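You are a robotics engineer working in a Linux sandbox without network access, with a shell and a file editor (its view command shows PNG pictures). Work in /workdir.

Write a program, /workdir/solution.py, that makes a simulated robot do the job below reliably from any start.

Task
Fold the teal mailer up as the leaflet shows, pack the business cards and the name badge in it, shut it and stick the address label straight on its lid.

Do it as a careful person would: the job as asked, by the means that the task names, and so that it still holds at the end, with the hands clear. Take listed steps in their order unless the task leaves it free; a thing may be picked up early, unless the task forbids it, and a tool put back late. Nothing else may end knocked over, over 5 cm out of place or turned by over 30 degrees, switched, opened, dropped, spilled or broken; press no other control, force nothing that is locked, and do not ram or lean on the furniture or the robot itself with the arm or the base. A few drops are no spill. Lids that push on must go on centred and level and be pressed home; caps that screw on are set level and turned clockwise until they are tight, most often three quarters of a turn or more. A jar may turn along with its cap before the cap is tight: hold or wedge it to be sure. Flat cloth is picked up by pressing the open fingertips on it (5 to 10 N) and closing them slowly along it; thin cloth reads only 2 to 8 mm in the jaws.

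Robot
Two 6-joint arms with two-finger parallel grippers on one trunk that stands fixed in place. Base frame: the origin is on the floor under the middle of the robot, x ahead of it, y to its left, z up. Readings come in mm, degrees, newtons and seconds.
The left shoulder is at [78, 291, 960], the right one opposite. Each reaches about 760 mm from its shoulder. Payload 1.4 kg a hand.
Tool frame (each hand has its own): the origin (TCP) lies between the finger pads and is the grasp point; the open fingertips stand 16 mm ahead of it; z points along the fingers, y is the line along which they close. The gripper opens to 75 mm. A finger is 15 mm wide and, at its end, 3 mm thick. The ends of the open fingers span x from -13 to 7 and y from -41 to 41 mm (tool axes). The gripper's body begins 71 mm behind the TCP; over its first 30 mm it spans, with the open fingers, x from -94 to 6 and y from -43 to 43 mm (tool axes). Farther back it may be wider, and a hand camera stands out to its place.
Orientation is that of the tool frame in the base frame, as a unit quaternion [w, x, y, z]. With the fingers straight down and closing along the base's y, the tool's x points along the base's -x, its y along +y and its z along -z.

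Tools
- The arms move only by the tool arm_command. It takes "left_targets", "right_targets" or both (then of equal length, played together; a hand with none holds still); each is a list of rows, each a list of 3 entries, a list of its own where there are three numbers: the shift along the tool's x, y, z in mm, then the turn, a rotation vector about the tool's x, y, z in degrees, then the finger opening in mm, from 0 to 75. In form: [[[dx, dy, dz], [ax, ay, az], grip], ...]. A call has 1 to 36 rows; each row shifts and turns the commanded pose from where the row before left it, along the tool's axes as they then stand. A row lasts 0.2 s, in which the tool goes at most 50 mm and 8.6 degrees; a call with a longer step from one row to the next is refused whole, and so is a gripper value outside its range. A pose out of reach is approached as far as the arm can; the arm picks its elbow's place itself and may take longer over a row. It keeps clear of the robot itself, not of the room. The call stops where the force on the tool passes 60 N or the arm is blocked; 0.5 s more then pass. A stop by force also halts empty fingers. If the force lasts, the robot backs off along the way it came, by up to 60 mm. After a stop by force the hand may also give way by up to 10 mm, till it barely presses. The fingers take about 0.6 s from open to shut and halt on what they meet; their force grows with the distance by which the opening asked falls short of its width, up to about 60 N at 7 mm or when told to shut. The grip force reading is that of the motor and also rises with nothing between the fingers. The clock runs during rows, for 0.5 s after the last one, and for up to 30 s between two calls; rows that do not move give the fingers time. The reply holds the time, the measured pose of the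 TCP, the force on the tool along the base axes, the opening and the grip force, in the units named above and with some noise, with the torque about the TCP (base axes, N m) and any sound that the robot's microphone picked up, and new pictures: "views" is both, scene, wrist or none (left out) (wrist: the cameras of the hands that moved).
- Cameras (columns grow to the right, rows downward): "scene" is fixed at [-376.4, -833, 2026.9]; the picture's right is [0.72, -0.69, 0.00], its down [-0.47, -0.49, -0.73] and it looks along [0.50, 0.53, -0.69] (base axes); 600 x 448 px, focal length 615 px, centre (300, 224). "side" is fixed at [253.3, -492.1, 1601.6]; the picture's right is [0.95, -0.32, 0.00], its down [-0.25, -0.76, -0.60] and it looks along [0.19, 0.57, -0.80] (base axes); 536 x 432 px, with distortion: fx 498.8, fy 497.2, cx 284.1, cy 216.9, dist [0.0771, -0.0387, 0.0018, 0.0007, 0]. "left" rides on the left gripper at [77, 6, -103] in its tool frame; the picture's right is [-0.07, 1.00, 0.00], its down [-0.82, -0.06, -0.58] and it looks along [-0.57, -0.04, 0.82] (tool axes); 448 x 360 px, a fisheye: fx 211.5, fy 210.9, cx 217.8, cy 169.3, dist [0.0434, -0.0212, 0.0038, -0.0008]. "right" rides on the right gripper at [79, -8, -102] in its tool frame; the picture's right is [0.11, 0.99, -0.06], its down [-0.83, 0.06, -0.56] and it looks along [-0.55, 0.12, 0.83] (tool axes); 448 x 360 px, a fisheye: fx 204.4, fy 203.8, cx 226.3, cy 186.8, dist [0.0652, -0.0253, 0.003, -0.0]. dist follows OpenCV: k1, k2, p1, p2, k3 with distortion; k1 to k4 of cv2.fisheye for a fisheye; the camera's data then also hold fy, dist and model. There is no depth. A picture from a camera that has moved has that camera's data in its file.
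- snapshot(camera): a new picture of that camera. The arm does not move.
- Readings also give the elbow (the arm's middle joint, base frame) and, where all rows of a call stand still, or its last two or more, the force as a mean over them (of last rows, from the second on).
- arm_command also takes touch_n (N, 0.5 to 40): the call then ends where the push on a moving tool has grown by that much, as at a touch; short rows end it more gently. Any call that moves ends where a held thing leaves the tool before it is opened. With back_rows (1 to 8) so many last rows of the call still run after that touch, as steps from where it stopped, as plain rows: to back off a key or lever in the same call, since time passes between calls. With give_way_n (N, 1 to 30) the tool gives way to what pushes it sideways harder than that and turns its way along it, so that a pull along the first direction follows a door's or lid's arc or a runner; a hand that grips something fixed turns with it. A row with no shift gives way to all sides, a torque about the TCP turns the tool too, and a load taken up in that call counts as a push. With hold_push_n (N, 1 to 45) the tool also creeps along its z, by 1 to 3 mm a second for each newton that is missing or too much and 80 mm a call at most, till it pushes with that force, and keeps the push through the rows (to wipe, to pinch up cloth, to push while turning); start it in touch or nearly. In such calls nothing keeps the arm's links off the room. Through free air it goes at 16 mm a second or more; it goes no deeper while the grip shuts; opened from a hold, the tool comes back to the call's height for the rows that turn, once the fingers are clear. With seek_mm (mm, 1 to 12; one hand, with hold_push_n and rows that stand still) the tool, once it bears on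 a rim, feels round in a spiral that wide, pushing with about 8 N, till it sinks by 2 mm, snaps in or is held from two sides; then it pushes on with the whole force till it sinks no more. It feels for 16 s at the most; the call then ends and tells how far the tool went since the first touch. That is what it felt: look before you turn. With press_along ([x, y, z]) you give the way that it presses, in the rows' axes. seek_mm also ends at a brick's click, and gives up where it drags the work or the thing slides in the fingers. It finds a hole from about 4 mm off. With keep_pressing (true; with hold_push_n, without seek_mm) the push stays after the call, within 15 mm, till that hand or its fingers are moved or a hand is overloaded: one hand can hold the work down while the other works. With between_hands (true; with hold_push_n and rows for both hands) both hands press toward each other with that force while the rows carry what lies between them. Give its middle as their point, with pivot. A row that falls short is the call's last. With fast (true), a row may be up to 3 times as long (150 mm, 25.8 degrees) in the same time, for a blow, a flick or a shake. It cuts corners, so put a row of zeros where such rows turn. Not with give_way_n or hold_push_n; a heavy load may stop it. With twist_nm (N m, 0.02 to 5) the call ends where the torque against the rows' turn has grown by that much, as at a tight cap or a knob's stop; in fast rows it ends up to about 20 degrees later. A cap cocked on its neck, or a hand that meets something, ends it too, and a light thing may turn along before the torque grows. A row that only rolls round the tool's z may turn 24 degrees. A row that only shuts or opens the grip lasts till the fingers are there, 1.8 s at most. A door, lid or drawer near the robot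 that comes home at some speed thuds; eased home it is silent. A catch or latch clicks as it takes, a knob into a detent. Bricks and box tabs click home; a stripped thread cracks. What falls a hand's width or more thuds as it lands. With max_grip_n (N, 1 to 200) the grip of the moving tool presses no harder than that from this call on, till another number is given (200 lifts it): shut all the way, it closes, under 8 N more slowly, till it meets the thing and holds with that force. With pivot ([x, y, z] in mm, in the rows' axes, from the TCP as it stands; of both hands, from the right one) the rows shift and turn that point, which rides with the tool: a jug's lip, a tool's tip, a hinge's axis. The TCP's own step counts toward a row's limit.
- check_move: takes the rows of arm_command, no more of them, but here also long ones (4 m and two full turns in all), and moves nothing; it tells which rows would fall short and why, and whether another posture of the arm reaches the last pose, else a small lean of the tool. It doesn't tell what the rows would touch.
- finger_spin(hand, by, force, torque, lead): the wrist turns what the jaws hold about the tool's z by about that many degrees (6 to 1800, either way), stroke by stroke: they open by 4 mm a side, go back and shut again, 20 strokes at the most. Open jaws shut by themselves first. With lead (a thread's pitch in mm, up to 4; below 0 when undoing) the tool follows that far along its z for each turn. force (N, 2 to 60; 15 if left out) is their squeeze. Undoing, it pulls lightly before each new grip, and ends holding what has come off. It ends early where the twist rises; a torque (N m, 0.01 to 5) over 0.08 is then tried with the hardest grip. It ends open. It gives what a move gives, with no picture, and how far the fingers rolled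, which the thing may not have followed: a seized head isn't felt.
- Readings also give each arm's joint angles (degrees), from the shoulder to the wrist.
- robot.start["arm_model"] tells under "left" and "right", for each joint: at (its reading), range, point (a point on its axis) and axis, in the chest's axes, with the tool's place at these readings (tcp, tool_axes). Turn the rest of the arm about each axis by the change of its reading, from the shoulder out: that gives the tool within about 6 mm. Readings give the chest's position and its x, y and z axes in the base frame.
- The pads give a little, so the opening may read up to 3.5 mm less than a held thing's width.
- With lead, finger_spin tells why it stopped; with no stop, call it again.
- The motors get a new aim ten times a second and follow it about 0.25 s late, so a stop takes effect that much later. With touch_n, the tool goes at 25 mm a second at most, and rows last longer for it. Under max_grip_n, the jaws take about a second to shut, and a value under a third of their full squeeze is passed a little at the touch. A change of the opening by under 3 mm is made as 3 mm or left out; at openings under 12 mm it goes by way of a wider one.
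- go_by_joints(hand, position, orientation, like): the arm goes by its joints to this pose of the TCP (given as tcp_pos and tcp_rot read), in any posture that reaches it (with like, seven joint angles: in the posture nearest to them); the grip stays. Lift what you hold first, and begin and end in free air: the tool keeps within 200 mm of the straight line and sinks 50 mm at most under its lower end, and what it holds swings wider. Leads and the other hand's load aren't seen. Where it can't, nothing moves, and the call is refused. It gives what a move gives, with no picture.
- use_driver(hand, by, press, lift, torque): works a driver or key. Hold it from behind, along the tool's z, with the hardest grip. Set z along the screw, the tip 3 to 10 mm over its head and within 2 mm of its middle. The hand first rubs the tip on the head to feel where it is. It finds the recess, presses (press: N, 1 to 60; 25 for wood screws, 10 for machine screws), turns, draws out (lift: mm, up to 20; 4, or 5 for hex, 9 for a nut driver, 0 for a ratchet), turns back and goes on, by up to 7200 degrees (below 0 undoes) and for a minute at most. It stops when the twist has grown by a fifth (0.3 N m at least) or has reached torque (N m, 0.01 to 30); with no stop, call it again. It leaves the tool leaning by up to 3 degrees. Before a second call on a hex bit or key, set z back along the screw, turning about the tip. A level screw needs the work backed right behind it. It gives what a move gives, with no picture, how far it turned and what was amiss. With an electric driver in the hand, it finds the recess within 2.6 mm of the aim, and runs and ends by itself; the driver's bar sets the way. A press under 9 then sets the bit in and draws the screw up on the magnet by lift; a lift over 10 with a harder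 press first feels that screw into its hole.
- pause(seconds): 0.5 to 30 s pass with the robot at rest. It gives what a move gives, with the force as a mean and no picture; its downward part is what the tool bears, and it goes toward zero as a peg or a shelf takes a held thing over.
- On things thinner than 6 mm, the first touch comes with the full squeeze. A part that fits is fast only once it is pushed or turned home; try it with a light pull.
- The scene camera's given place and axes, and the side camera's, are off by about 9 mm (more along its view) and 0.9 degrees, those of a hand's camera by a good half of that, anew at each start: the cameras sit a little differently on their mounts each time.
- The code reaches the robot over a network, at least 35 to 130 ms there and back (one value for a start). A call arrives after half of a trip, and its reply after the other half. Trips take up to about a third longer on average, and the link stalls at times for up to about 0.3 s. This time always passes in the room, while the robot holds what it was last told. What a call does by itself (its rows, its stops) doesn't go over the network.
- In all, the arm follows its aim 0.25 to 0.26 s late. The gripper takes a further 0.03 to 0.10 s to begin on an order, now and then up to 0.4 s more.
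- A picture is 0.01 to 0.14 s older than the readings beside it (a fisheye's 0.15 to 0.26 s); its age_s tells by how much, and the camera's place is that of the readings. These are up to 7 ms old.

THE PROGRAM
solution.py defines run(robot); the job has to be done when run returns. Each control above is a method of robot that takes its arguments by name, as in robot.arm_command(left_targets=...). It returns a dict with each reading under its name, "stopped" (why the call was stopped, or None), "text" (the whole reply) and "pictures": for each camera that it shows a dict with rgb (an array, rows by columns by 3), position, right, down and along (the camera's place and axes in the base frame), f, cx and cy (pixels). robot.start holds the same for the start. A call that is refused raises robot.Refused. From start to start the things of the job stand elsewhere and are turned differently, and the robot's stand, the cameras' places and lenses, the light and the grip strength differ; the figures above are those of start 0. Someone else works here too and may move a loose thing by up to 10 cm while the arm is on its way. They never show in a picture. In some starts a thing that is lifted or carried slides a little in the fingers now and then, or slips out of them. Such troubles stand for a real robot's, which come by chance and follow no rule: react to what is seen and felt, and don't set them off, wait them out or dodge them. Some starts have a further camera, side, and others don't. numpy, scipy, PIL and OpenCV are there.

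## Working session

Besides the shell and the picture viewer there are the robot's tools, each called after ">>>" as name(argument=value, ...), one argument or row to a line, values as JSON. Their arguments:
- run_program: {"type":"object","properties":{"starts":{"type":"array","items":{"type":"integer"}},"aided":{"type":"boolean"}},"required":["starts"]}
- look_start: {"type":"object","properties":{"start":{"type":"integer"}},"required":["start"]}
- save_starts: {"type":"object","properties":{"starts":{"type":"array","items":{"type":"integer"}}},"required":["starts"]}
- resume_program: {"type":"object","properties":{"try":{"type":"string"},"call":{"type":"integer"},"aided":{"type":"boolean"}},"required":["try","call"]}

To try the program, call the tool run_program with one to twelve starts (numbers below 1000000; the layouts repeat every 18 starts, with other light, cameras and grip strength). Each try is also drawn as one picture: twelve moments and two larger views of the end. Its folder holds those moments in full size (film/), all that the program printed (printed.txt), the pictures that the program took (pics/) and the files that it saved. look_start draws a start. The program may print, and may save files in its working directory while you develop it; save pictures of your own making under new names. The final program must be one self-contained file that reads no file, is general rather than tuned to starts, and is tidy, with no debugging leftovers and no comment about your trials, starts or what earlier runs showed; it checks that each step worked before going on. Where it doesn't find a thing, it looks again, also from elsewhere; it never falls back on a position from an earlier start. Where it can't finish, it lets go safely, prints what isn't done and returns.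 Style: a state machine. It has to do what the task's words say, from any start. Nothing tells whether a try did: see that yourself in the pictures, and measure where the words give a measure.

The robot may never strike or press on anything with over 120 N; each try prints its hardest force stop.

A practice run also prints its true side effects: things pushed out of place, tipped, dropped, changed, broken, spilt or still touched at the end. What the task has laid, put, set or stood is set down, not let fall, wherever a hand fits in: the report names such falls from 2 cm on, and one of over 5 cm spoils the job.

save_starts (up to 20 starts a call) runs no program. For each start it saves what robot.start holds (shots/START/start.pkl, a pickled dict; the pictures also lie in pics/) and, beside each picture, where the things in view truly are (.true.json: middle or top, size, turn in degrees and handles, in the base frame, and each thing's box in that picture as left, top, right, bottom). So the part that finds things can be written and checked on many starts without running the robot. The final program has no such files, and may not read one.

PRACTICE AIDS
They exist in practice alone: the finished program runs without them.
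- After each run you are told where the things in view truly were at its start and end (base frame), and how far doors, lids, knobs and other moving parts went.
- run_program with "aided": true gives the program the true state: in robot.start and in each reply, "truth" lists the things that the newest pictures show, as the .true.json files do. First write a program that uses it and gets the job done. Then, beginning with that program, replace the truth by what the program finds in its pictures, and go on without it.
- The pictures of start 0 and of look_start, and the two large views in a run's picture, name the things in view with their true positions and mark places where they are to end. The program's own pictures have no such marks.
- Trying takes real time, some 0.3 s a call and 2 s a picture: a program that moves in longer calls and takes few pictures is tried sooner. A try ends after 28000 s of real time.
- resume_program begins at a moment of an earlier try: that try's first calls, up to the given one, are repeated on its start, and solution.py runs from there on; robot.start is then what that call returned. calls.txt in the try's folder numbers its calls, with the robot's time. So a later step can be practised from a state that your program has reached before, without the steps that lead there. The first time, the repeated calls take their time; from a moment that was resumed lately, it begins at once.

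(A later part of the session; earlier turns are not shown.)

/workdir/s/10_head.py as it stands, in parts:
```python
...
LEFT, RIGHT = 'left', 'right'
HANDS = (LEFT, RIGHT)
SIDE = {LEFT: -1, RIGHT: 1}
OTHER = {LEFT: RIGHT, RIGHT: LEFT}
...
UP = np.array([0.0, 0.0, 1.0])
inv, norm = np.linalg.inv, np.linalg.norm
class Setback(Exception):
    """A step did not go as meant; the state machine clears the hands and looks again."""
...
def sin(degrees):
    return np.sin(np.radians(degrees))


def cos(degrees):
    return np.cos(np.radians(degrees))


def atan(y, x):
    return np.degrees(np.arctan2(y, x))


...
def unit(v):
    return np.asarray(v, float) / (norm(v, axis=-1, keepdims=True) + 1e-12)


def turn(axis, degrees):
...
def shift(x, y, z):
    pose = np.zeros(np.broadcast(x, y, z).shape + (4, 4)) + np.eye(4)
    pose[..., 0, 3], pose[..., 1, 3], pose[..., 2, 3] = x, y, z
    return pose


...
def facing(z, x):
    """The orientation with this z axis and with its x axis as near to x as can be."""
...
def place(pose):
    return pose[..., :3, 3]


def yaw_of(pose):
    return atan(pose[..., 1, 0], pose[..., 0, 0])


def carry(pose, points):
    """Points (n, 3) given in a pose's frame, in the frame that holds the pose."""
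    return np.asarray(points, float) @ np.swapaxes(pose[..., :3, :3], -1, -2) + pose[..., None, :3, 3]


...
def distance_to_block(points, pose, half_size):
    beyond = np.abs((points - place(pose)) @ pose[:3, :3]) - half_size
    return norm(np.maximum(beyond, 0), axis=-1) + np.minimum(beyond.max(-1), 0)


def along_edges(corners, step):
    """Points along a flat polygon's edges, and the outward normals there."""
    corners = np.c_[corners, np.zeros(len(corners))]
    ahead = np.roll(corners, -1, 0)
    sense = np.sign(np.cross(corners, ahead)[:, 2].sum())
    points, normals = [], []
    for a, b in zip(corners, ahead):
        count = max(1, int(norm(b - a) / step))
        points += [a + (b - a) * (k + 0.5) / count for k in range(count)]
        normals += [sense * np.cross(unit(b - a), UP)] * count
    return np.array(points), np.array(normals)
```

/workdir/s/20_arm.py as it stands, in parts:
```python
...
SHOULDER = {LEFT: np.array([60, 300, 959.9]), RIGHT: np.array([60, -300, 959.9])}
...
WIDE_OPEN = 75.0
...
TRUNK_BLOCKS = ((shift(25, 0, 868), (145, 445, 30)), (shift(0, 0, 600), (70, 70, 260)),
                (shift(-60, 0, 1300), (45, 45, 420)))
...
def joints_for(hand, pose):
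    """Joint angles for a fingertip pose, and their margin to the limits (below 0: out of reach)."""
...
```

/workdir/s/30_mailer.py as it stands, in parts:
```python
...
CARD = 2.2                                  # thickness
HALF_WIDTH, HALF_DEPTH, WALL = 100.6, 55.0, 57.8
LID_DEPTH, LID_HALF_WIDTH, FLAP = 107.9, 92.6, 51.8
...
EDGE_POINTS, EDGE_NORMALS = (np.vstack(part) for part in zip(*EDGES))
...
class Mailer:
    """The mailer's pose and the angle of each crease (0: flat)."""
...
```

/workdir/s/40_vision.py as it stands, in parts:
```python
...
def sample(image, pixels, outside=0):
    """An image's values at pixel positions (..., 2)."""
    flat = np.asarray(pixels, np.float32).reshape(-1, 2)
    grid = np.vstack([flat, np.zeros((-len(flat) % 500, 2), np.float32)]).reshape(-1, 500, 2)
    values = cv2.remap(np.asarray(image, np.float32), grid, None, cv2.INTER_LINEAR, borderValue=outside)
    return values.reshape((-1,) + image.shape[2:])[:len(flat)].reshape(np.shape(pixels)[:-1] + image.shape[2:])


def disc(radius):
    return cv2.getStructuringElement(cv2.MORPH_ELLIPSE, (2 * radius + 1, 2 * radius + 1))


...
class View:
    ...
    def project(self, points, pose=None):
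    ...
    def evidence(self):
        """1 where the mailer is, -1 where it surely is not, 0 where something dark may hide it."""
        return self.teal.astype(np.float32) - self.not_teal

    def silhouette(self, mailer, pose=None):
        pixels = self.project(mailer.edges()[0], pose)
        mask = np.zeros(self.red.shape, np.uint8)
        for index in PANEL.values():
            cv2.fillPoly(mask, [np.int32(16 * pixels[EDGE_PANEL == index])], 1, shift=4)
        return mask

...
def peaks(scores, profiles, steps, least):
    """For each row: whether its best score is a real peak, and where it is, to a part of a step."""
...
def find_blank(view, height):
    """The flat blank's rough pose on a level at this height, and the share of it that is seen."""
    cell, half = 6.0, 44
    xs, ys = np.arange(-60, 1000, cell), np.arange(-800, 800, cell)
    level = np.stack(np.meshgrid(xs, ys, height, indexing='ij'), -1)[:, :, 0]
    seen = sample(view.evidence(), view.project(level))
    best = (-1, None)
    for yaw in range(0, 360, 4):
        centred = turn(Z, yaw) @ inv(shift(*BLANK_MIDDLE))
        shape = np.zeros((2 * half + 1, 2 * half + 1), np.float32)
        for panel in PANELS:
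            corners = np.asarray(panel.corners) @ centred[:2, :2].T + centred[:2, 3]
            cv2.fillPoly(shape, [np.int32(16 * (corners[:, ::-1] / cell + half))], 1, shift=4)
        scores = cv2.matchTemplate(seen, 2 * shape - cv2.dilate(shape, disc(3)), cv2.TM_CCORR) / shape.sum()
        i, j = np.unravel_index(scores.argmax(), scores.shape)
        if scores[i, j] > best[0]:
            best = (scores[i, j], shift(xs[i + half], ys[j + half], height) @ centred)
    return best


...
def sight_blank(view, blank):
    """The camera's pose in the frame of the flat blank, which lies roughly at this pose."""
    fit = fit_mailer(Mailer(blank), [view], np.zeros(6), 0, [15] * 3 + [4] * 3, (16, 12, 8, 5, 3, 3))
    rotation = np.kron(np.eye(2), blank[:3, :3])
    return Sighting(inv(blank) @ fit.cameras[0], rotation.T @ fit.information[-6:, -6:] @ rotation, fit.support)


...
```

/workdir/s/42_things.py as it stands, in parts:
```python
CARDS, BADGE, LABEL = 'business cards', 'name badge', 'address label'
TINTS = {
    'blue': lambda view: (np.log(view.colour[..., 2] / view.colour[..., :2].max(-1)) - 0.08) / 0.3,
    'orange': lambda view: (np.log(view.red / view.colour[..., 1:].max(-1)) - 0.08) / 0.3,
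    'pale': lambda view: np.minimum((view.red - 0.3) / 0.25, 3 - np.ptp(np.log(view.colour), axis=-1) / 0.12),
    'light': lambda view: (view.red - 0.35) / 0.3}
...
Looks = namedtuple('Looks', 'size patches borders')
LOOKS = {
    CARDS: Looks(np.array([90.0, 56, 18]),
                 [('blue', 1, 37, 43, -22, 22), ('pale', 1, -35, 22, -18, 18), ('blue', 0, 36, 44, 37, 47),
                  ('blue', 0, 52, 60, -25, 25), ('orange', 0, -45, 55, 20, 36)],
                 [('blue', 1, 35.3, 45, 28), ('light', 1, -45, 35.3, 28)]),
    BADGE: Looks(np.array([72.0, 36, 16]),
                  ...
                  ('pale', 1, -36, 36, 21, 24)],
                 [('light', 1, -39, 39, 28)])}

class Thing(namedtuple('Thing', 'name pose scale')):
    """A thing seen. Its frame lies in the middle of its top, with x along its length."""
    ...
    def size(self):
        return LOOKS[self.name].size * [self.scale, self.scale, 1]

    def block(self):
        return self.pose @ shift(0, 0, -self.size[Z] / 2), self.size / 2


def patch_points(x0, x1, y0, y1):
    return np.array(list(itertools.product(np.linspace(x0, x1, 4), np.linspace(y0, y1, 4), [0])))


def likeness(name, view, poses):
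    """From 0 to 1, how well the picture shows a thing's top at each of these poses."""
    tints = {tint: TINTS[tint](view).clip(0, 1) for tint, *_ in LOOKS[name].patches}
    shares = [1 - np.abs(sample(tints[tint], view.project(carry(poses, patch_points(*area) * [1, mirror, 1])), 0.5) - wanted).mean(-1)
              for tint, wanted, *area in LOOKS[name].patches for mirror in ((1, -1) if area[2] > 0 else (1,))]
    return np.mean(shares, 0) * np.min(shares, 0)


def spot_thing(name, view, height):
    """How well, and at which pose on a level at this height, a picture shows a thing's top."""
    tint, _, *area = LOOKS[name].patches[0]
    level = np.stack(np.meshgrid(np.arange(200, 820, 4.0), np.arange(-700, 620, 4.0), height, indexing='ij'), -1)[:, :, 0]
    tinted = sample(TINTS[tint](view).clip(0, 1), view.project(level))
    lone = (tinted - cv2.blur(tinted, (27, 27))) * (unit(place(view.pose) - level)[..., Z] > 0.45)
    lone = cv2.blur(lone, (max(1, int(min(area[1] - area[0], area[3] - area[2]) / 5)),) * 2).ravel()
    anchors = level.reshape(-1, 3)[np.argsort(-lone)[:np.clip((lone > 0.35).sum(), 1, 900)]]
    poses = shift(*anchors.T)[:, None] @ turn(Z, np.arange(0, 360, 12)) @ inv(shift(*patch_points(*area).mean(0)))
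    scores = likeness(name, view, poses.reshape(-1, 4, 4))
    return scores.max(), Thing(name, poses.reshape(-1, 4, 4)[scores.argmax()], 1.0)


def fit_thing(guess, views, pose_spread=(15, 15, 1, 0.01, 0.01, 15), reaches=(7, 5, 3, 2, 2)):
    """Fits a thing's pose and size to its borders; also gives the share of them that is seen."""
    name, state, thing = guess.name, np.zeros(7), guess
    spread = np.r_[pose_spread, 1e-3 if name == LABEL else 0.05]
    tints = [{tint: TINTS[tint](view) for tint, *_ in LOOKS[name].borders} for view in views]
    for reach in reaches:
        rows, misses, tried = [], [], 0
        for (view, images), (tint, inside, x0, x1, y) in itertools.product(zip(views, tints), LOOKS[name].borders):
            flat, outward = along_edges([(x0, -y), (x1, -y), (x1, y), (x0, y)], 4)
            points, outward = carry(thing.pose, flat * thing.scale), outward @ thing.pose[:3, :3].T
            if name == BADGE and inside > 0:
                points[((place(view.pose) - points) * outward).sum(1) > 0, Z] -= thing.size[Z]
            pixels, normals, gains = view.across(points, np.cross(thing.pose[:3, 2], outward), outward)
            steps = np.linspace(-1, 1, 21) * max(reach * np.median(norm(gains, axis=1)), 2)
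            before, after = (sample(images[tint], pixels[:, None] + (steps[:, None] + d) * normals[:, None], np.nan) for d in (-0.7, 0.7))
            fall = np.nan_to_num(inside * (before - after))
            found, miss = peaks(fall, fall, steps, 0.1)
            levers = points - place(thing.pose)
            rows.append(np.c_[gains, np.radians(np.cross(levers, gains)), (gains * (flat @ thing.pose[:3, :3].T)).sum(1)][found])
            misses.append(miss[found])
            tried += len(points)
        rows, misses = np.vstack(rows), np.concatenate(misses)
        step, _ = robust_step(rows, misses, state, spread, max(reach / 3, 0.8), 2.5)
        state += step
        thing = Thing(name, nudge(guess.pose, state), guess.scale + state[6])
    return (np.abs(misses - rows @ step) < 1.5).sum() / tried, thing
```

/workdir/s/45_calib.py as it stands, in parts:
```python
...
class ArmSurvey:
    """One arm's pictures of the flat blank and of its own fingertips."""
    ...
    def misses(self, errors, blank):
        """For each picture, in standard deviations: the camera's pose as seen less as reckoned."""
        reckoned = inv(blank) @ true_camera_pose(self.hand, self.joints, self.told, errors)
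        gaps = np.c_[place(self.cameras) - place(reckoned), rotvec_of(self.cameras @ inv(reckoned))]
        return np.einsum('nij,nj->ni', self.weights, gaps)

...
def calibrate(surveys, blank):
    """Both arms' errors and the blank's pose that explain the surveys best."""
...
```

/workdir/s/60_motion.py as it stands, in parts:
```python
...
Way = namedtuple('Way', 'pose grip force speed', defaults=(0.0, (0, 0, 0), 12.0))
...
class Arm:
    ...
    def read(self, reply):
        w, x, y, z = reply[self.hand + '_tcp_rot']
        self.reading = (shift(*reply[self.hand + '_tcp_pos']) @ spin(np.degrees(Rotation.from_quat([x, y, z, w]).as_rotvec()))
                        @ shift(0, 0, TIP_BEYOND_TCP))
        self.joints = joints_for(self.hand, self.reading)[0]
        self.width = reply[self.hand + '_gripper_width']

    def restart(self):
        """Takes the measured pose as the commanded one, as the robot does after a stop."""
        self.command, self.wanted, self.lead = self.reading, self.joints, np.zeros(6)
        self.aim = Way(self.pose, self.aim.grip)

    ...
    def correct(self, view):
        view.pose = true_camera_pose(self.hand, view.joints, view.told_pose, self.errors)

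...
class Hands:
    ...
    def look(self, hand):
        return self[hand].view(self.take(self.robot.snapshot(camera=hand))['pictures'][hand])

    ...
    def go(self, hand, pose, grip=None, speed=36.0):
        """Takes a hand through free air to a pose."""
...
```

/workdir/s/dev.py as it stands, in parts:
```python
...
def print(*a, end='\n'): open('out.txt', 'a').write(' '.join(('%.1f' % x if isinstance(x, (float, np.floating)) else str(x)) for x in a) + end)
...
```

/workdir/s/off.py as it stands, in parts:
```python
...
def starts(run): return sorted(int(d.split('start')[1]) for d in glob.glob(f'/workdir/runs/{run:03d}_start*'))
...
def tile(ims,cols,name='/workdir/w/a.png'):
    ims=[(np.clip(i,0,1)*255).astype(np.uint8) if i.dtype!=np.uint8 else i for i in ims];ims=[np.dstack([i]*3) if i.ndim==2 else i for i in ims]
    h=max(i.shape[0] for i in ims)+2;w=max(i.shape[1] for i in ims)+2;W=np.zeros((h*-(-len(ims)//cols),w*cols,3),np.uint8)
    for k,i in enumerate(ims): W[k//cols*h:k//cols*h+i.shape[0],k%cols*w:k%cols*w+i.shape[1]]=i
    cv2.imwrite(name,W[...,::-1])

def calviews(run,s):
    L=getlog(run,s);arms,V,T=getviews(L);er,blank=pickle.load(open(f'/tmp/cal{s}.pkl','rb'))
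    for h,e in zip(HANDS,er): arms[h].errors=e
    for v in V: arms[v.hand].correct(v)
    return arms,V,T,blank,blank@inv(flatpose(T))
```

```bash
cd /workdir/s; python3 - <<'E'
import re
t=open('42_things.py').read()
t=t.replace("CARDS, BADGE, LABEL = 'business cards', 'name badge', 'address label'","CARDS, BADGE, LABEL, FEEDER = 'business cards', 'name badge', 'address label', 'label feeder'\nITEMS = (CARDS, BADGE)\nFEEDER_BEHIND_LABEL = 44.0")
t=t.replace("""                 [('light', 1, -39, 39, 28)])}""","""                 [('light', 1, -39, 39, 28)]),
    FEEDER: Looks(np.array([118.0, 120, 75.5]), [], [])}""")
a=t.index('def spot_thing');b=t.index('def fit_thing')
t=t[:a]+t[b:]+'''def spot_thing(name, view, height):
    """How surely (0 to 1), and where on a level at this height, a picture shows a thing's top."""
    tint, _, *area = LOOKS[name].patches[0]
    level = level_points(np.arange(200, 840, 4.0), np.arange(-720, 640, 4.0), height)
    tinted = sample(TINTS[tint](view).clip(0, 1), view.project(level))
    lone = (tinted - cv2.blur(tinted, (27, 27))) * (unit(place(view.pose) - level)[..., Z] > 0.45)
    lone = cv2.blur(lone, (max(1, int(min(area[1] - area[0], area[3] - area[2]) / 5)),) * 2).ravel()
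    anchors = level.reshape(-1, 3)[np.argsort(-lone)[:np.clip((lone > 0.35).sum(), 1, 900)]]
    poses = (shift(*anchors.T)[:, None] @ turn(Z, np.arange(0, 360, 12)) @ shift(*-patch_points(*area).mean(0))).reshape(-1, 4, 4)
    scores, finds = likeness(name, view, poses), []
    for _ in range(4):
        best = scores.argmax()
        share, thing = fit_thing(Thing(name, poses[best], 1.0), [view])
        finds.append((scores[best] * share ** 4, thing))
        scores[norm(place(poses) - place(poses[best]), axis=1) < 60] = 0
    return max(finds, key=lambda find: find[0])


'''
open('42_things.py','w').write(t)
t=open('10_head.py').read()
t=t.replace('def along_edges','''def level_points(xs, ys, height):
    return np.stack(np.meshgrid(xs, ys, height, indexing='ij'), -1)[:, :, 0]


def along_edges''')
open('10_head.py','w').write(t)
t=open('40_vision.py').read()
t=t.replace("level = np.stack(np.meshgrid(xs, ys, height, indexing='ij'), -1)[:, :, 0]\n    seen = sample(view.evidence(), view.project(level))","seen = sample(view.evidence(), view.project(level_points(xs, ys, height)))")
open('40_vision.py','w').write(t)
E
cat > 50_bench.py <<'E'
# ----------------------------------------------------------------------------------- the bench

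CELL = 10.0
GRID_X, GRID_Y, GRID_Z = np.arange(100, 901, CELL), np.arange(-800, 801, CELL), np.arange(0, 401, CELL)
GRID = level_points(GRID_X, GRID_Y, 0)
LOW_CLUTTER, TALL_CLUTTER = 40, 320     # heights taken for what lies in front and stands at the back
BACK_OF_BENCH = 375
MAILER = 'mailer'


class Bench:
    """What is known of the bench: its top, and all that stands on it."""

    def __init__(self):
        self.corner = shift(200, 800, SHOULDER[LEFT][Z] - 200)      # front left, x pointing back
        self.mailer = None
        self.things = {}
        self.set_clutter(np.where(GRID[..., X] > 650, 400, 80))

    @property
    def height(self):
        return place(self.corner)[Z]

    def set_clutter(self, heights):
        """Takes the height of what stands on each cell, and reckons the distances from it."""
        self.clutter = heights
        self.distances = CELL * (ndimage.distance_transform_edt(GRID_Z >= heights[..., None]) - 0.5).astype(np.float32)

    def inset(self, points):
        """How far points lie within the edges of the top."""
        local = (points - place(self.corner)) @ self.corner[:3, :3]
        return np.minimum(local[..., X], -local[..., Y])

    def distance(self, points, ignoring=()):
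        """Distance from the clutter, the robot's trunk, the things and the mailer."""
        blocks = list(TRUNK_BLOCKS) + [thing.block() for name, thing in self.things.items() if name not in ignoring]
        if self.mailer and MAILER not in ignoring:
            blocks += self.mailer.blocks()
        cells = np.moveaxis(points - [GRID_X[0], GRID_Y[0], self.height], -1, 0) / CELL
        distance = ndimage.map_coordinates(self.distances, cells, order=1, mode='nearest')
        for block in blocks:
            distance = np.minimum(distance, distance_to_block(points, *block))
        return distance

    def above_top(self, points):
        return np.hypot(np.maximum(points[..., Z] - self.height, 0), np.minimum(self.inset(points), 0))

    def clearance(self, centres, radii):
        return (np.minimum(self.distance(centres), self.above_top(centres)) - radii).min(-1)


E
cat > 52_map.py <<'E'
def map_bench(views, blank, things):
    """The top's corner and the clutter's heights, from the shading that all pictures agree on."""
    fine, height = 4, place(blank.pose)[Z] - CARD / 2
    level = level_points(*(np.arange(axis[0], axis[-1] + 1, CELL / fine) for axis in (GRID_X, GRID_Y)), height)
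    fields = {hand: cv2.erode(np.uint8(np.percentile([v.red for v in views if v.hand == hand], 92, axis=0) > 0.55), disc(4))
              for hand in HANDS}
    totals, counts = 0, 1
    for view in views:
        hidden = view.silhouette(blank)
        for thing in things:
            cv2.fillConvexPoly(hidden, cv2.convexHull(np.int32(view.project(thing.corners()))), 1)
        shade = np.where(fields[view.hand] > cv2.dilate(hidden, disc(4)), np.log(view.red), np.nan)
        slope = np.stack(np.gradient(sample(shade, view.project(level), np.nan)), -1).clip(-0.1, 0.1)
        totals, counts = totals + np.nan_to_num(slope), counts + np.isfinite(slope)
    slopes = totals / counts

    near = (level[..., X] < 560) & (np.abs(level[..., Y]) < 500)
    edges = []
    for yaw in np.arange(-30, 30, 0.25):
        inward = [cos(yaw), sin(yaw)]
        rises = np.bincount(np.int32(level[near][:, :2] @ inward + 500.5), slopes[near] @ inward)
        rises = ndimage.gaussian_filter1d(rises, 2) - ndimage.gaussian_filter1d(rises, 12)
        edges.append((rises.max(), rises.argmax() - 500, yaw))
    _, front, yaw = max(edges)
    corner = turn(Z, yaw) @ shift(front, 0, height)
    local = carry(inv(corner), level)
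    on_edge = (np.abs(local[..., X]) < 4) & (local[..., Y] > 0) & (counts[..., 0] > 2)
    end = np.cumsum(np.bincount(np.int32(local[on_edge][:, Y]), slopes[on_edge] @ corner[:2, 0] - 0.025)).argmax()

    rough = (norm(cv2.GaussianBlur(slopes, (0, 0), 1), axis=-1) > 0.014) & (local[..., X] > 25) & (local[..., Y] < end - 25)
    for thing in things:
        rough &= distance_to_block(level, *thing.block()) > 15 + thing.size[Z] / 2
    for block in blank.blocks():
        rough &= distance_to_block(level, *block) > 15
    covered = cv2.morphologyEx(np.uint8(rough), cv2.MORPH_CLOSE, disc(14))
    covered = cv2.morphologyEx(cv2.erode(covered, disc(2)), cv2.MORPH_OPEN, disc(4))
    heights = covered * np.where(local[..., X] > BACK_OF_BENCH, TALL_CLUTTER, LOW_CLUTTER)
    return corner @ shift(0, end, 0), heights[::fine, ::fine]


E
python3 - <<'E'
t=open('/workdir/s/42_things.py').read()
t=t.replace("""self.size / 2

""","""self.size / 2

    def corners(self):
        pose, half = self.block()
        return carry(pose, half * list(itertools.product((-1, 1), repeat=3)))

""",1)
open('/workdir/s/42_things.py','w').write(t)
E
cat > a.py <<'E'
import off;from off import *
ims=[]
for s in starts(44):
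    arms,V,T,blank,G=calviews(44,s);z=place(blank)[2]-1.1;B=Mailer(blank);th={};o=[]
    for n in(CARDS,BADGE,LABEL):
        R=[spot_thing(n,v,z+(75.5 if n==LABEL else LOOKS[n].size[2])) for v in V[:5]+V[35:40]];sc,th[n]=max(R,key=lambda r:r[0])
        o+=[sc,max([0]+[r[0] for r in R if norm(place(r[1].pose)-T[n]['centre'])>30])]
    th[FEEDER]=Thing(FEEDER,th[LABEL].pose@shift(44,0,0),1.)
    t0=time.time();c,H=map_bench(V,B,th.values());t1=time.time()
    b=Bench();b.corner=c;b.set_clutter(H);b.mailer=B;b.things=th
    pickle.dump((c,H,blank,{n:tuple(t) for n,t in th.items()}),open(f'/tmp/bench{s}.pkl','wb'))
    lev=level_points(np.arange(900,180,-3.),np.arange(650,-700,-3.),z)
    F={hand: cv2.erode(np.uint8(np.percentile([v.red for v in V if v.hand == hand], 92, axis=0) > 0.55), disc(4)) for hand in HANDS}
    M=np.nan_to_num(np.nanmean([sample(np.where(F[v.hand][...,None],v.colour,np.nan),v.project(lev),(np.nan,)*3) for v in V],0))
    im=np.uint8(np.clip(M*.9,0,1)**1.5*255);px=lambda p:np.int32(np.c_[(650-p[:,1])/3,(900-p[:,0])/3].round())
    cv2.polylines(im,[px(carry(c,[(500,0,0),(0,0,0),(0,-1200,0)]))],False,(255,255,0))
    for t in th.values(): cv2.polylines(im,[px(t.corners()[[0,2,6,4]])],True,(0,255,0))
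    Hh=ndimage.map_coordinates(H*1.,[(lev[...,0]-100)/10,(lev[...,1]+800)/10],order=0)
    for t,col in((20,(255,0,0)),(200,(255,0,255))): cv2.drawContours(im,cv2.findContours(np.uint8(Hh>t),cv2.RETR_LIST,1)[0],-1,col)
    ims.append(im);print(s,np.array(o),'%.1f'%(t1-t0),place(c),yaw_of(c))
tile(ims,3)
E
python3 a.py 2>&1 | grep -v -i 'warn\|nanmean'
```

```text
0 [0.86 0.   0.43 0.17 0.99 0.05] 1.8 [309.72 524.36 753.4 ] 0.25
2 [0.86 0.   0.77 0.07 0.9  0.09] 1.8 [219.22 549.35 746.53] 6.5
3 [0.93 0.   0.46 0.02 1.   0.15] 1.8 [161.12 497.23 754.52] 11.75
4 [0.96 0.   0.98 0.   0.84 0.05] 1.7 [298.67 471.37 746.45] 6.75
8 [0.83 0.05 0.83 0.14 0.99 0.1 ] 1.8 [174.75 505.38 760.83] 12.0
9 [0.83 0.   0.5  0.07 0.99 0.11] 1.7 [241.16 544.03 745.29] 12.0
13 [0.62 0.01 0.89 0.   0.99 0.05] 1.7 [235.02 411.54 753.44] 2.2500000000000004
15 [0.66 0.   0.84 0.01 0.89 0.14] 1.7 [338.92 374.51 745.43] -10.5
17 [0.86 0.01 0.63 0.08 0.92 0.02] 1.8 [471.61 259.48 749.53] -14.750000000000002
```

View /workdir/w/a.png

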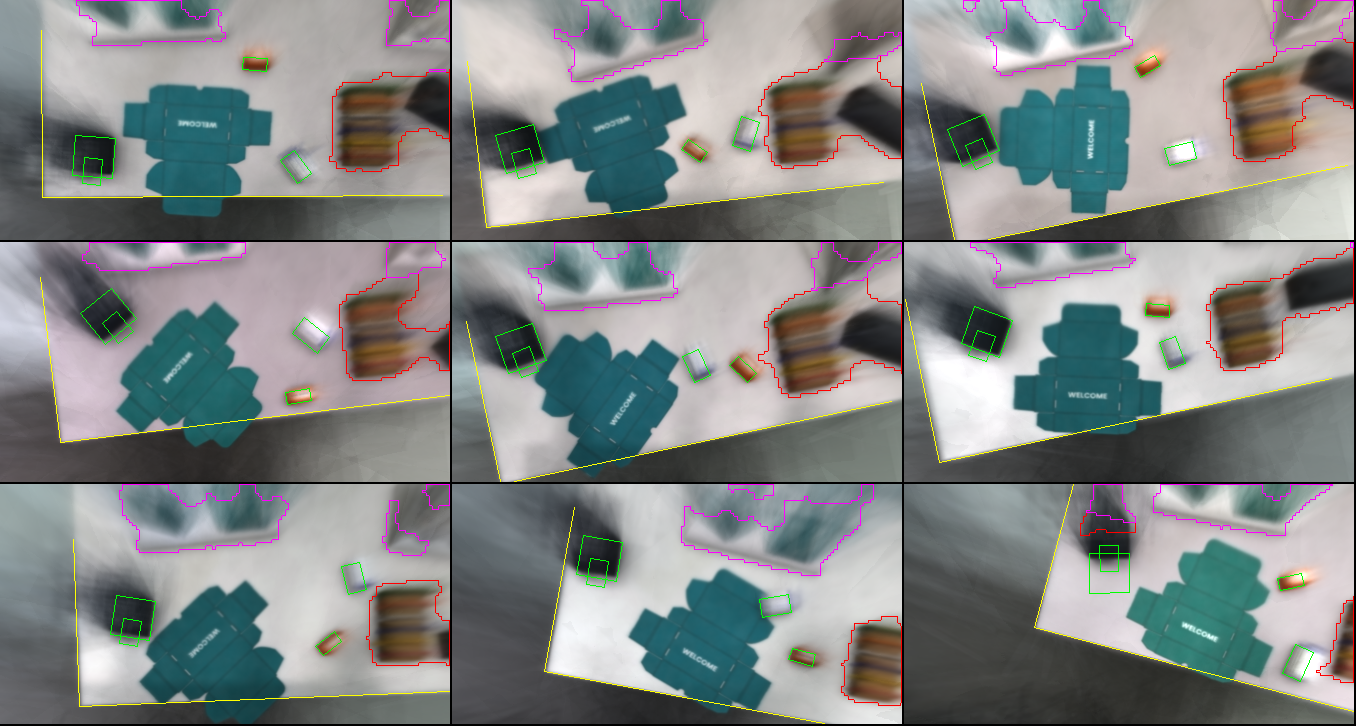

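```bash
cd /workdir/s; python3 - <<'E'
t=open('52_map.py').read()
t=t.replace("""    heights = covered * np.where(local[..., X] > BACK_OF_BENCH, TALL_CLUTTER, LOW_CLUTTER)
""","""    tall = np.maximum.accumulate(covered & (local[..., X] > BACK_OF_BENCH), axis=0)
    heights = np.maximum(covered * float(LOW_CLUTTER), tall * float(TALL_CLUTTER))
""")
open('52_map.py','w').write(t)
t=open('60_motion.py').read()
t=t.replace("""    def restart(self):""","""    def restart(self):""")
open('60_motion.py','w').write(t)
E
cat > 65_eyes.py <<'E'
# ------------------------------------------------------------------------------------- looking

CAMERA_PLACE = np.array([78.0, 0, -118])        # in the fingertips' frame
SIGHT_LINE = 10                                 # the middle of the unhidden field, off the tool's z
SURE = 0.28                                     # least score of a thing that is really seen


def lookout(hand, x, y, height):
    out = np.array([x - SHOULDER[hand][X], y - SHOULDER[hand][Y], 0])
    return shift(x, y, height) @ facing(-UP + unit(out) * (norm(out) - 220) / 400, -out)


class Eyes:
    """Keeps the bench model true, with the cameras on the hands."""
    LOOKOUTS = ((330, 480), (430, 300), (400, 100), (300, 30), (300, 200))

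    def __init__(self, hands):
        self.hands, self.bench, self.random = hands, hands.bench, hands.random

    def park(self, hand):
        self.hands.go(hand, lookout(hand, 300, -380 * SIDE[hand], 1020))

    def look_round(self, hand):
        views = []
        for x, y in self.LOOKOUTS:
            self.hands.go(hand, lookout(hand, x, -y * SIDE[hand], 1000), WIDE_OPEN)
            views.append(self.hands.look(hand))
        return views

    def calibration_poses(self, view, blank, count):
        """Varied poses over the blank from which a hand's camera sees most of it."""
        hand, random, tries = view.hand, self.random, 5000
        tips = random.uniform([300, -170, 70], [560, 170, 230], (tries, 3))
        tips += [0, place(blank)[Y] / 2 - 60 * SIDE[hand], place(blank)[Z]]
        poses = (shift(*tips.T) @ turn(X, SIDE[hand] * random.uniform(-15, 65, tries))
                 @ turn(Y, 180 - random.uniform(-15, 55, tries)) @ turn(Z, random.uniform(-180, 180, tries)))
        joints, margin = joints_for(hand, poses)
        cameras = poses @ inv(view.reading) @ view.told_pose
        pixels = view.project(carry(inv(cameras), carry(blank, EDGE_POINTS[::12])), np.eye(4))
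        offsets = pixels - [view.lens['cx'], view.lens['cy']]
        seen = ((norm(offsets, axis=-1) < 0.95 * view.lens['f']) & (pixels[..., 1] > 5) & (offsets[..., 1] < 25)).mean(1)
        good = np.flatnonzero((margin > 8) & (seen > 0.5))
        good = good[self.hands.clearance(hand, joints[good], WIDE_OPEN) > 25]
        if len(good) < count:
            raise Setback('the blank lies out of sight')
        scaled, chosen = joints[good] / [15, 15, 25, 35, 25, 50], [0]
        while len(chosen) < count:
            chosen.append(norm(scaled[:, None] - scaled[chosen], axis=-1).min(1).argmax())
        left, tour, at = list(good[chosen]), [], self.hands[hand].joints
        while left:
            tour.append(left.pop(np.abs(joints[left] - at).max(1).argmin()))
            at = joints[tour[-1]]
        return poses[tour]

    def circle_blank(self, hand):
        """One hand's pictures of the bench and the flat blank, and the blank's rough pose."""
        views = self.look_round(hand)
        (share, blank), view = max(((find_blank(view, self.bench.height), view) for view in views), key=lambda f: f[0][0])
        if share < 0.4:
            raise Setback('no flat mailer is to be seen')
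        blank = view.pose @ inv(sight_blank(view, blank).camera)
        self.bench.corner[Z, 3] = place(blank)[Z]
        over_blank = norm(GRID[..., :2] - place(blank)[:2], axis=-1) < 120
        self.bench.set_clutter(np.where(over_blank, 20, self.bench.clutter))
        for pose in self.calibration_poses(view, blank, 30):
            self.hands.go(hand, pose)
            views.append(self.hands.look(hand))
        self.park(hand)
        return views, blank

    def survey(self):
        """Calibrates both arms on the flat blank, finds the things and maps the bench."""
        hands, bench = self.hands, self.bench
        for hand in sorted(HANDS, key=lambda hand: SIDE[hand] * place(hands[hand].pose)[Y]):
            self.park(hand)
        (left, blank), (right, _) = (self.circle_blank(hand) for hand in HANDS)
        guesses = {view: find_blank(view, bench.height)[1] for view in left + right}
        for _ in range(2):
            surveys = [ArmSurvey(views, [sight_blank(view, guesses[view]) for view in views]) for views in (left, right)]
            (hands[LEFT].errors, hands[RIGHT].errors), blank = calibrate(surveys, blank)
            for view in guesses:
                hands[view.hand].correct(view)
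                guesses[view] = blank
        for survey in surveys:
            arm = hands[survey.hand]
            arm.aim = Way(arm.pose, WIDE_OPEN)
            if ((survey.misses(arm.errors, blank) ** 2).sum(1) > 40).mean() > 0.25:
                raise Setback('the pictures of the blank do not agree')
        bench.mailer = Mailer(blank)
        bench.corner[Z, 3] = place(blank)[Z] - CARD / 2
        wide = len(self.LOOKOUTS)
        for name in (CARDS, BADGE, LABEL):
            if not (self.spot(name, left[:wide] + right[:wide]) or self.spot(name, left[wide:] + right[wide:])):
                raise Setback(f'no {name} to be seen')
        bench.corner, heights = map_bench(left + right, bench.mailer, bench.things.values())
        bench.set_clutter(heights)

    def look_at(self, hand, target, direction, distance):
        """Takes a picture of a point from about this direction and distance."""
        count, random = 900, self.random
        toward = unit(unit(direction) + random.normal(0, 0.3, (count, 3)) * random.uniform(0, 1.6, (count, 1)))
        ranges = distance * random.uniform(0.92, 1.35, count)
        poses = (shift(*(target + toward * ranges[:, None]).T) @ turn(Z, atan(toward[:, Y], toward[:, X]))
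                 @ turn(Y, 180 + np.degrees(np.arccos(toward[:, Z]))) @ turn(Z, random.uniform(0, 360, count))
                 @ turn(Y, SIGHT_LINE) @ shift(*-CAMERA_PLACE))
        joints, margin = joints_for(hand, poses)
        costs = (60 * norm(toward - unit(direction), axis=1) + 40 * np.abs(ranges / distance - 1)
                 + 0.12 * np.abs(joints[:, 5]) + 0.05 * np.abs(joints - self.hands[hand].joints).max(1))
        costs[(margin < 8) | (self.hands.clearance(hand, joints, WIDE_OPEN) < 32)] = np.inf
        if np.isinf(costs.min()):
            raise Setback('there is no place to look from')
        self.hands.go(hand, poses[costs.argmin()], WIDE_OPEN)
        return self.hands.look(hand)

    def note(self, thing):
        if thing.name == LABEL:
            if thing.pose[:3, 0] @ self.bench.corner[:3, 0] < 0:
                thing = thing._replace(pose=thing.pose @ turn(Z, 180))
            self.bench.things[FEEDER] = Thing(FEEDER, thing.pose @ shift(FEEDER_BEHIND_LABEL, 0, 0), 1.0)
        self.bench.things[thing.name] = thing
        return thing

    def spot(self, name, views):
        """Searches pictures for a thing that lies in its usual way, and notes it."""
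        top = self.bench.height + LOOKS[FEEDER if name == LABEL else name].size[Z]
        score, thing = max((spot_thing(name, view, top) for view in views), key=lambda find: find[0])
        return self.note(thing) if score > SURE else None

    def find(self, name, hand):
        """A close look at a thing; where it is not, wider looks from other sides."""
        for distance, stray in ((210, 0), (320, 0), (320, 0.5), (360, 0.5), (360, 0.8)):
            for _ in range(2):
                last = place(self.bench.things[name].pose)
                direction = UP + 0.3 * unit(SHOULDER[hand] - last) + self.random.normal(0, stray, 3) * [1, 1, 0]
                thing = self.spot(name, [self.look_at(hand, last, direction, distance)])
                if thing is None:
                    break
                if distance == 210 and norm(place(thing.pose) - last) < 40:
                    return thing
                distance, stray = 210, 0
        raise Setback(f'no {name} to be seen')

    def confirm(self, name, hand):
        """From where the hand is, makes sure that a thing still lies where it was seen."""
        before = self.bench.things[name]
        share, thing = fit_thing(before, [self.hands.look(hand)])
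        if share < 0.45 or norm(place(thing.pose) - place(before.pose)) > 7:
            raise Setback(f'the {name} moved')

    def watch(self, unsure=(), hands=HANDS):
        """Looks at the mailer with these hands and brings its model up to date."""
        points = self.bench.mailer.edges()[0]
        middle, reach = (points.min(0) + points.max(0)) / 2, norm(np.ptp(points, axis=0)) / 2
        views = [self.look_at(hand, middle, (-0.25, -0.7 * SIDE[hand], 1), 150 + 0.55 * reach) for hand in hands]
        self.track(views, unsure)
        return self.bench.mailer

    def track(self, views, unsure):
        pass


E
cat > 70_moves.py <<'E'
# ------------------------------------------------------------------- moves in the mailer's frame

Step = namedtuple('Step', 'hand ways routed width rest folds', defaults=(False, None, 0, {}))
Step.__doc__ = """Part of a script. routed: the first waypoint is reached on a planned way. width: the
opening that has to be read after it. rest: seconds to wait then. folds: the creases' new angles."""
ONE_WALL, DOUBLE_WALL = (0.4, 5.0), (3.0, 8.0)
SET_TIME = 12           # how long a crease is held overbent


def tip(x, y, z, along, camera=(0, -1, 0)):
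    """A fingertip pose, by its place, the way the fingers point and the side the camera is on."""
    return shift(x, y, z) @ facing(along, camera)


def down(newtons):
    return 0, 0, -newtons


def leaning(hand, x, y, z, lean):
    """A pose with the jaws closing along y and the hand leaning out to its own side."""
    return tip(x, y, z, (-SIDE[hand] * lean, 0, -1), (SIDE[hand], 0, 0))


def hold_down(hand, x, y, opening):
    """Steps that press the card to the bench, and that leave it."""
    high, low, on = (leaning(hand, SIDE[hand] * x, y, z, 0.8) for z in (70, 9, 1))
    return ([Step(hand, [Way(high, opening), Way(low, opening, speed=20), Way(on, opening), Way(on, opening, down(11))], True)],
            [Step(hand, [Way(on, opening), Way(high, opening, speed=20)])])


def pinch(hand, pose, opening=34, distance=60):
    return [Step(hand, [Way(pose @ shift(0, 0, -distance), opening), Way(pose, opening)] + [Way(pose)] * 4, True, ONE_WALL)]


def unpinch(hand, pose, opening=26, distance=60):
    return [Step(hand, [Way(pose)] + [Way(pose, opening)] * 3 + [Way(pose @ shift(0, 0, -distance), opening, speed=18)])]


def on_front_wall(hand, angle):
    return shift(0, -HALF_DEPTH, 0) @ turn(X, 90 - angle) @ leaning(hand, SIDE[hand] * 52, 0, 32, 0.75)


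def carry_script(hand, mailer, move):
    """Takes the mailer by its front wall and sets it down so much farther on."""
    hold, raised = on_front_wall(hand, mailer['front']), shift(0, 0, 5)
    return pinch(hand, hold) + [Step(hand, [Way(raised @ hold), Way(raised @ move @ hold)], width=ONE_WALL)] + unpinch(hand, move @ hold)


def front_script(hand, mailer, peak, rest, tilt):
    """The near one of the open fingers hooks under the front wall's edge and bends it over."""
    first = mailer['back'] < 45
    x, depth = SIDE[hand] * (45 if first else 15), min(24, (WIDE_OPEN * sin(tilt) - 8) / cos(tilt))

    def at(angle, gap=0.0, above=0.0):
        opening = np.interp(angle, (60, 110), (WIDE_OPEN, 40))
        wall = shift(x, -HALF_DEPTH, 0) @ turn(X, -angle)
        if angle < 90 - tilt:
            near = place(wall @ shift(0, -WALL, -1)) + depth * np.array([0, sin(tilt), -cos(tilt)])
        else:
            near = place(wall @ shift(0, -np.interp(angle, (90 - tilt, 120), (WALL - depth, 39)), -2))
        pose = shift(*near + above * UP) @ turn(X, tilt) @ leaning(hand, 0, opening / 2 - gap, 0, 0.45)
        return Way(pose, opening, speed=7 if gap == 0 else 12)

    hold, leave = hold_down(OTHER[hand], *((55, 42, 50) if first else (180, 0, 66)))
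    start = max(mailer['front'], 0)
    return hold + [Step(hand, [at(start, 16, 55), at(start, 12)] + [at(a) for a in np.linspace(start, peak, 10)], True, rest=SET_TIME),
                   Step(hand, [at(a) for a in np.linspace(peak, rest, 4)] + [at(rest, 10), at(rest, 12, 55)], folds={'front': rest})] + leave


def under_flap(hand, angle, x=60, above=0.0):
    radius, s = 186, SIDE[hand]
    return tip(s * x, HALF_DEPTH + radius * cos(angle) + 8 * sin(angle), radius * sin(angle) - 20 * max(cos(angle), 0) + above,
               (-s * 0.7, np.interp(angle, (60, 90), (0.5, 0.1)), -0.6))


def lift_lid_script(hand, mailer):
    """One hand tips the blank up by its front wall, so that the other gets under the flap and raises it."""
    other, s = OTHER[hand], SIDE[hand]
    wall = on_front_wall(other, mailer['front'])
    tipped = shift(-s * 220, 0, 8) @ turn(Y, -s * 10) @ shift(s * 220, 0, 0) @ wall
    hold, leave = hold_down(other, 55, 0, 50)
    return (pinch(other, wall)
            + [Step(hand, [Way(under_flap(hand, 8, 122, 70))], True),
               Step(hand, [Way(under_flap(hand, 8, 122))]),
               Step(other, [Way(tipped, speed=9)], width=ONE_WALL),
               Step(hand, [Way(under_flap(hand, 8))]),
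               Step(other, [Way(wall, speed=9)])]
            + unpinch(other, wall) + hold
            + [Step(hand, [Way(under_flap(hand, a), speed=16) for a in range(16, 65, 12)], rest=6),
               Step(hand, [Way(under_flap(hand, a), speed=20) for a in (50, 36, 20)] + [Way(under_flap(hand, 20, 125))], folds={'back': 30})]
            + leave)


def back_script(hand, mailer, peak, rest):
    """Bends the back wall over, with the lid as a lever."""
    hold, leave = hold_down(OTHER[hand], 192, 5, 60)
    start = max(mailer['back'] - 8, 9)
    return hold + [Step(hand, [Way(under_flap(hand, start, 135)), Way(under_flap(hand, start))]
                        + [Way(under_flap(hand, a), speed=20) for a in np.linspace(start, peak, 12)], True, rest=SET_TIME + 8),
                   Step(hand, [Way(under_flap(hand, a), speed=20) for a in np.linspace(peak, rest - 20, 8)]
                        + [Way(under_flap(hand, rest - 20, 135), speed=20)], folds={'back': rest})] + leave


def ear_steps(hand, end, start, peak):
    """A fingertip sweeps an ear round its crease, low down where the card is stiffest."""
    s, k = SIDE[hand], {'front': -1, 'back': 1}[end]

    def at(angle, out=0.0, above=0.0):
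        if end == 'front':
            along = -s * 0.8, np.interp(angle, (60, 132), (0.75, 0.35)), -1
        else:
            along = -s * np.interp(angle, (100, 130), (0.9, 0.45)), np.interp(angle, (30, 62, 100, 130), (0.1, 0.6, 0.8, 1.1)), -1
        radius = np.interp(angle, (100, 132), (38, 42))
        return Way(tip(s * (98.4 + radius * cos(angle) + out), k * (HALF_DEPTH - radius * sin(angle)), 12 + above, along), speed=10)

    first = start - 36
    return [Step(hand, [at(first, 60, 22), at(first, 35)] + [at(a) for a in np.linspace(first, peak, 8)], True, rest=SET_TIME),
            Step(hand, [at(a) for a in np.linspace(peak, 55, 4)] + [at(55, 60, 22)], folds={f'{hand} {end} ear': 90})]


def ears_script(hand, mailer, peaks):
    other = OTHER[hand]
    wall, upright = on_front_wall(other, mailer['front']), on_front_wall(other, 88)
    steps = pinch(other, wall) + [Step(other, [Way(upright, force=down(5))])]
    for end, peak in peaks.items():
        steps += ear_steps(hand, end, mailer[f'{hand} {end} ear'], peak)
    return steps + unpinch(other, wall)


def astride_side(hand, x, z, lean):
    """A pose with the jaws closing across a side wall, leaning out by so many degrees."""
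    return tip(SIDE[hand] * x, 0, z, (-SIDE[hand] * sin(lean), 0.4, -cos(lean)))


def side_script(hand, mailer):
    """Gets under a side panel, stands it up and rolls its inner half down over the ears."""
    other, s = OTHER[hand], SIDE[hand]
    wall, upright = on_front_wall(other, mailer['front']), on_front_wall(other, 89)

    def under(angle, radius=95.0):
        return Way(astride_side(hand, 103 + radius * cos(angle), radius * sin(angle), np.interp(angle, (40, 75), (63, 50))))

    def fork(lean, opening, z):
        return [Way(astride_side(hand, 102 - opening / 2 * cos(lean), z + opening / 2 * sin(lean), lean), opening, speed=8)] * 3

    steps, start = pinch(other, wall), 40
    if mailer[f'{hand} outer'] < 35:
        edge, roll = (HALF_WIDTH, 19) if mailer[f'{other} outer'] > 45 else (220, 13)
        rolled = shift(-s * edge, 0, 0) @ turn(Y, -s * roll) @ shift(s * edge, 0, 0)
        steps += [Step(hand, [Way(astride_side(hand, 246, 64, 63))], True),
                  Step(other, [Way(upright), Way(rolled @ upright, speed=7)], width=ONE_WALL),
                  Step(hand, [under(start)])]
    else:
        start = mailer[f'{hand} outer'] - 20
        steps += [Step(hand, [under(start, 150), under(start)], True)]
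    return steps + [
        Step(other, [Way(upright, speed=6), Way(upright, force=down(5))], width=ONE_WALL),
        Step(hand, [under(a) for a in np.linspace(start, 90, 5)] + fork(50, 50, 45) + fork(25, 50, 45) + fork(5, 48, 40)
             + fork(0, 38, 26) + fork(-2, 25, 22), folds={f'{hand} outer': 90, f'{hand} top': 87, f'{hand} inner': 93})
    ] + unpinch(other, upright) + [Step(other, [Way(leaning(other, -s * 170, -60, 120, 0.75), 26, speed=24)])]


def rock_steps(hand):
    """Squeezes the doubled side wall and rocks it under a push, so that its tabs find their slots."""
    return [Step(hand, [Way(astride_side(hand, 98, 23, lean), 0, down(push), 8) for _ in range(3)])
            for lean, push in ((0, 2), (-8, 9), (-15, 13), (-20, 15), (-3, 3))]


def leave_side(hand):
    return [Step(hand, [Way(astride_side(hand, 98, 24, -2), opening) for opening in (0, 12, 12, 12, 30, 30)]
                 + [Way(shift(0, -28, 0) @ astride_side(hand, 98, 90, 0), 30, speed=18)])]


def on_lid(hand, x, beyond, lean, lid=-3.0, twist=0.0):
    """A pinch on the raised lid, so far beyond the flap's crease."""
    crease = shift(SIDE[hand] * x, HALF_DEPTH + 1, WALL) @ turn(X, lid) @ shift(0, 0, LID_DEPTH)
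    return crease @ turn(X, twist) @ leaning(hand, 0, 0, beyond, lean)


def wing_script(hand, mailer, peak):
    """One hand steadies the lid while the other's fingertip sweeps a wing round."""
    other, s = OTHER[hand], SIDE[hand]
    lid = mailer['back'] + mailer['lid'] - 90

    def at(angle, radius=36.0):
        heading = 17 + 0.4 * max(0, angle - 40)
        return Way(tip(s * (LID_HALF_WIDTH + radius * cos(angle)), 61 - radius * sin(angle), 120,
                       (-s * cos(heading), sin(heading), -0.4)), speed=10)

    first = mailer[f'{hand} wing'] - 45
    clear, hold = on_lid(other, 120, 36, 1.2, lid), on_lid(other, 55, -14, 1.2, lid)
    return [Step(other, [Way(clear, 45), Way(hold, 45)] + [Way(hold)] * 4 + [Way(on_lid(other, 55, -14, 1.2), force=down(3))], True, ONE_WALL),
            Step(hand, [Way(shift(s * 55, 0, 0) @ at(first, 42).pose), at(first, 42)] + [at(a) for a in np.linspace(first + 20, peak, 9)],
                 True, rest=SET_TIME),
            Step(hand, [at(150), at(120, 42), at(85, 50), at(60, 90)], folds={f'{hand} wing': 97}),
            Step(other, [Way(hold)] + [Way(hold, 45)] * 3 + [Way(clear, 45, speed=18)])]


def flap_script(hand, mailer, peak):
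    """Pinches the tuck flap and twists it forward."""
    def at(twist, lid=mailer['back'] + mailer['lid'] - 90):
        return on_lid(hand, 15, 16, 1.0, lid, twist)

    start, rest = mailer['flap'], 0.57 * peak
    bend = [Way(at(twist, np.interp(twist, (0, 60, 110), (-3, -12, -24))), 0, down(3), 8) for twist in np.linspace(start, peak, 5)]
    return (pinch(hand, at(start), 45, 85) + [Step(hand, bend, width=ONE_WALL, rest=SET_TIME, folds={'flap': rest})]
            + unpinch(hand, at(rest), 20, 75))


def shut_script(hand, mailer):
    """One finger behind the lid and one on the flap steer both down, the flap inside the front wall."""
    hinge = shift(0, HALF_DEPTH, WALL)

    def by_flap(lid, flap, tilt, opening, above=0.0):
        near = place(hinge @ turn(X, lid) @ shift(0, 0, LID_DEPTH) @ turn(X, flap) @ shift(0, 2, 38))
        return Way(shift(*near + above * UP) @ turn(X, tilt) @ leaning(hand, 0, opening / 2, 0, 0.3), opening, speed=7)

    def by_lid(lid, push=0.0, above=0.0):
        far = place(hinge @ turn(X, lid) @ shift(0, 2, LID_DEPTH - 37))
        return Way(shift(*far + above * UP) @ leaning(hand, 0, -28, 0, 0.3), 56, down(push), 7 + above / 6)

    flap = mailer['flap']
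    stages = ((2, 112, 5, 42), (20, 115, 15, 38), (45, 115, 25, 39), (58, 115, 30, 41), (70, 115, 32, 44))
    return [Step(hand, [by_flap(0, flap, 8, 46, 35), by_flap(0, flap, 5, 46)] + [by_flap(*stage) for stage in stages], True),
            Step(hand, [by_lid(75), by_lid(92), by_lid(92, 6), by_lid(92), by_lid(92, above=70)],
                 folds={'lid': 88, 'flap': 92, 'left wing': 92, 'right wing': 92})]


def press_steps(hand, x, y, push, z=WALL + 2):
    high, on = (leaning(hand, x, y, z + above, 0.6) for above in (40, 0))
    return [Step(hand, [Way(high), Way(on), Way(on, force=down(push)), Way(on), Way(high, speed=20)], True)]


E
```

```text
(no output)
```

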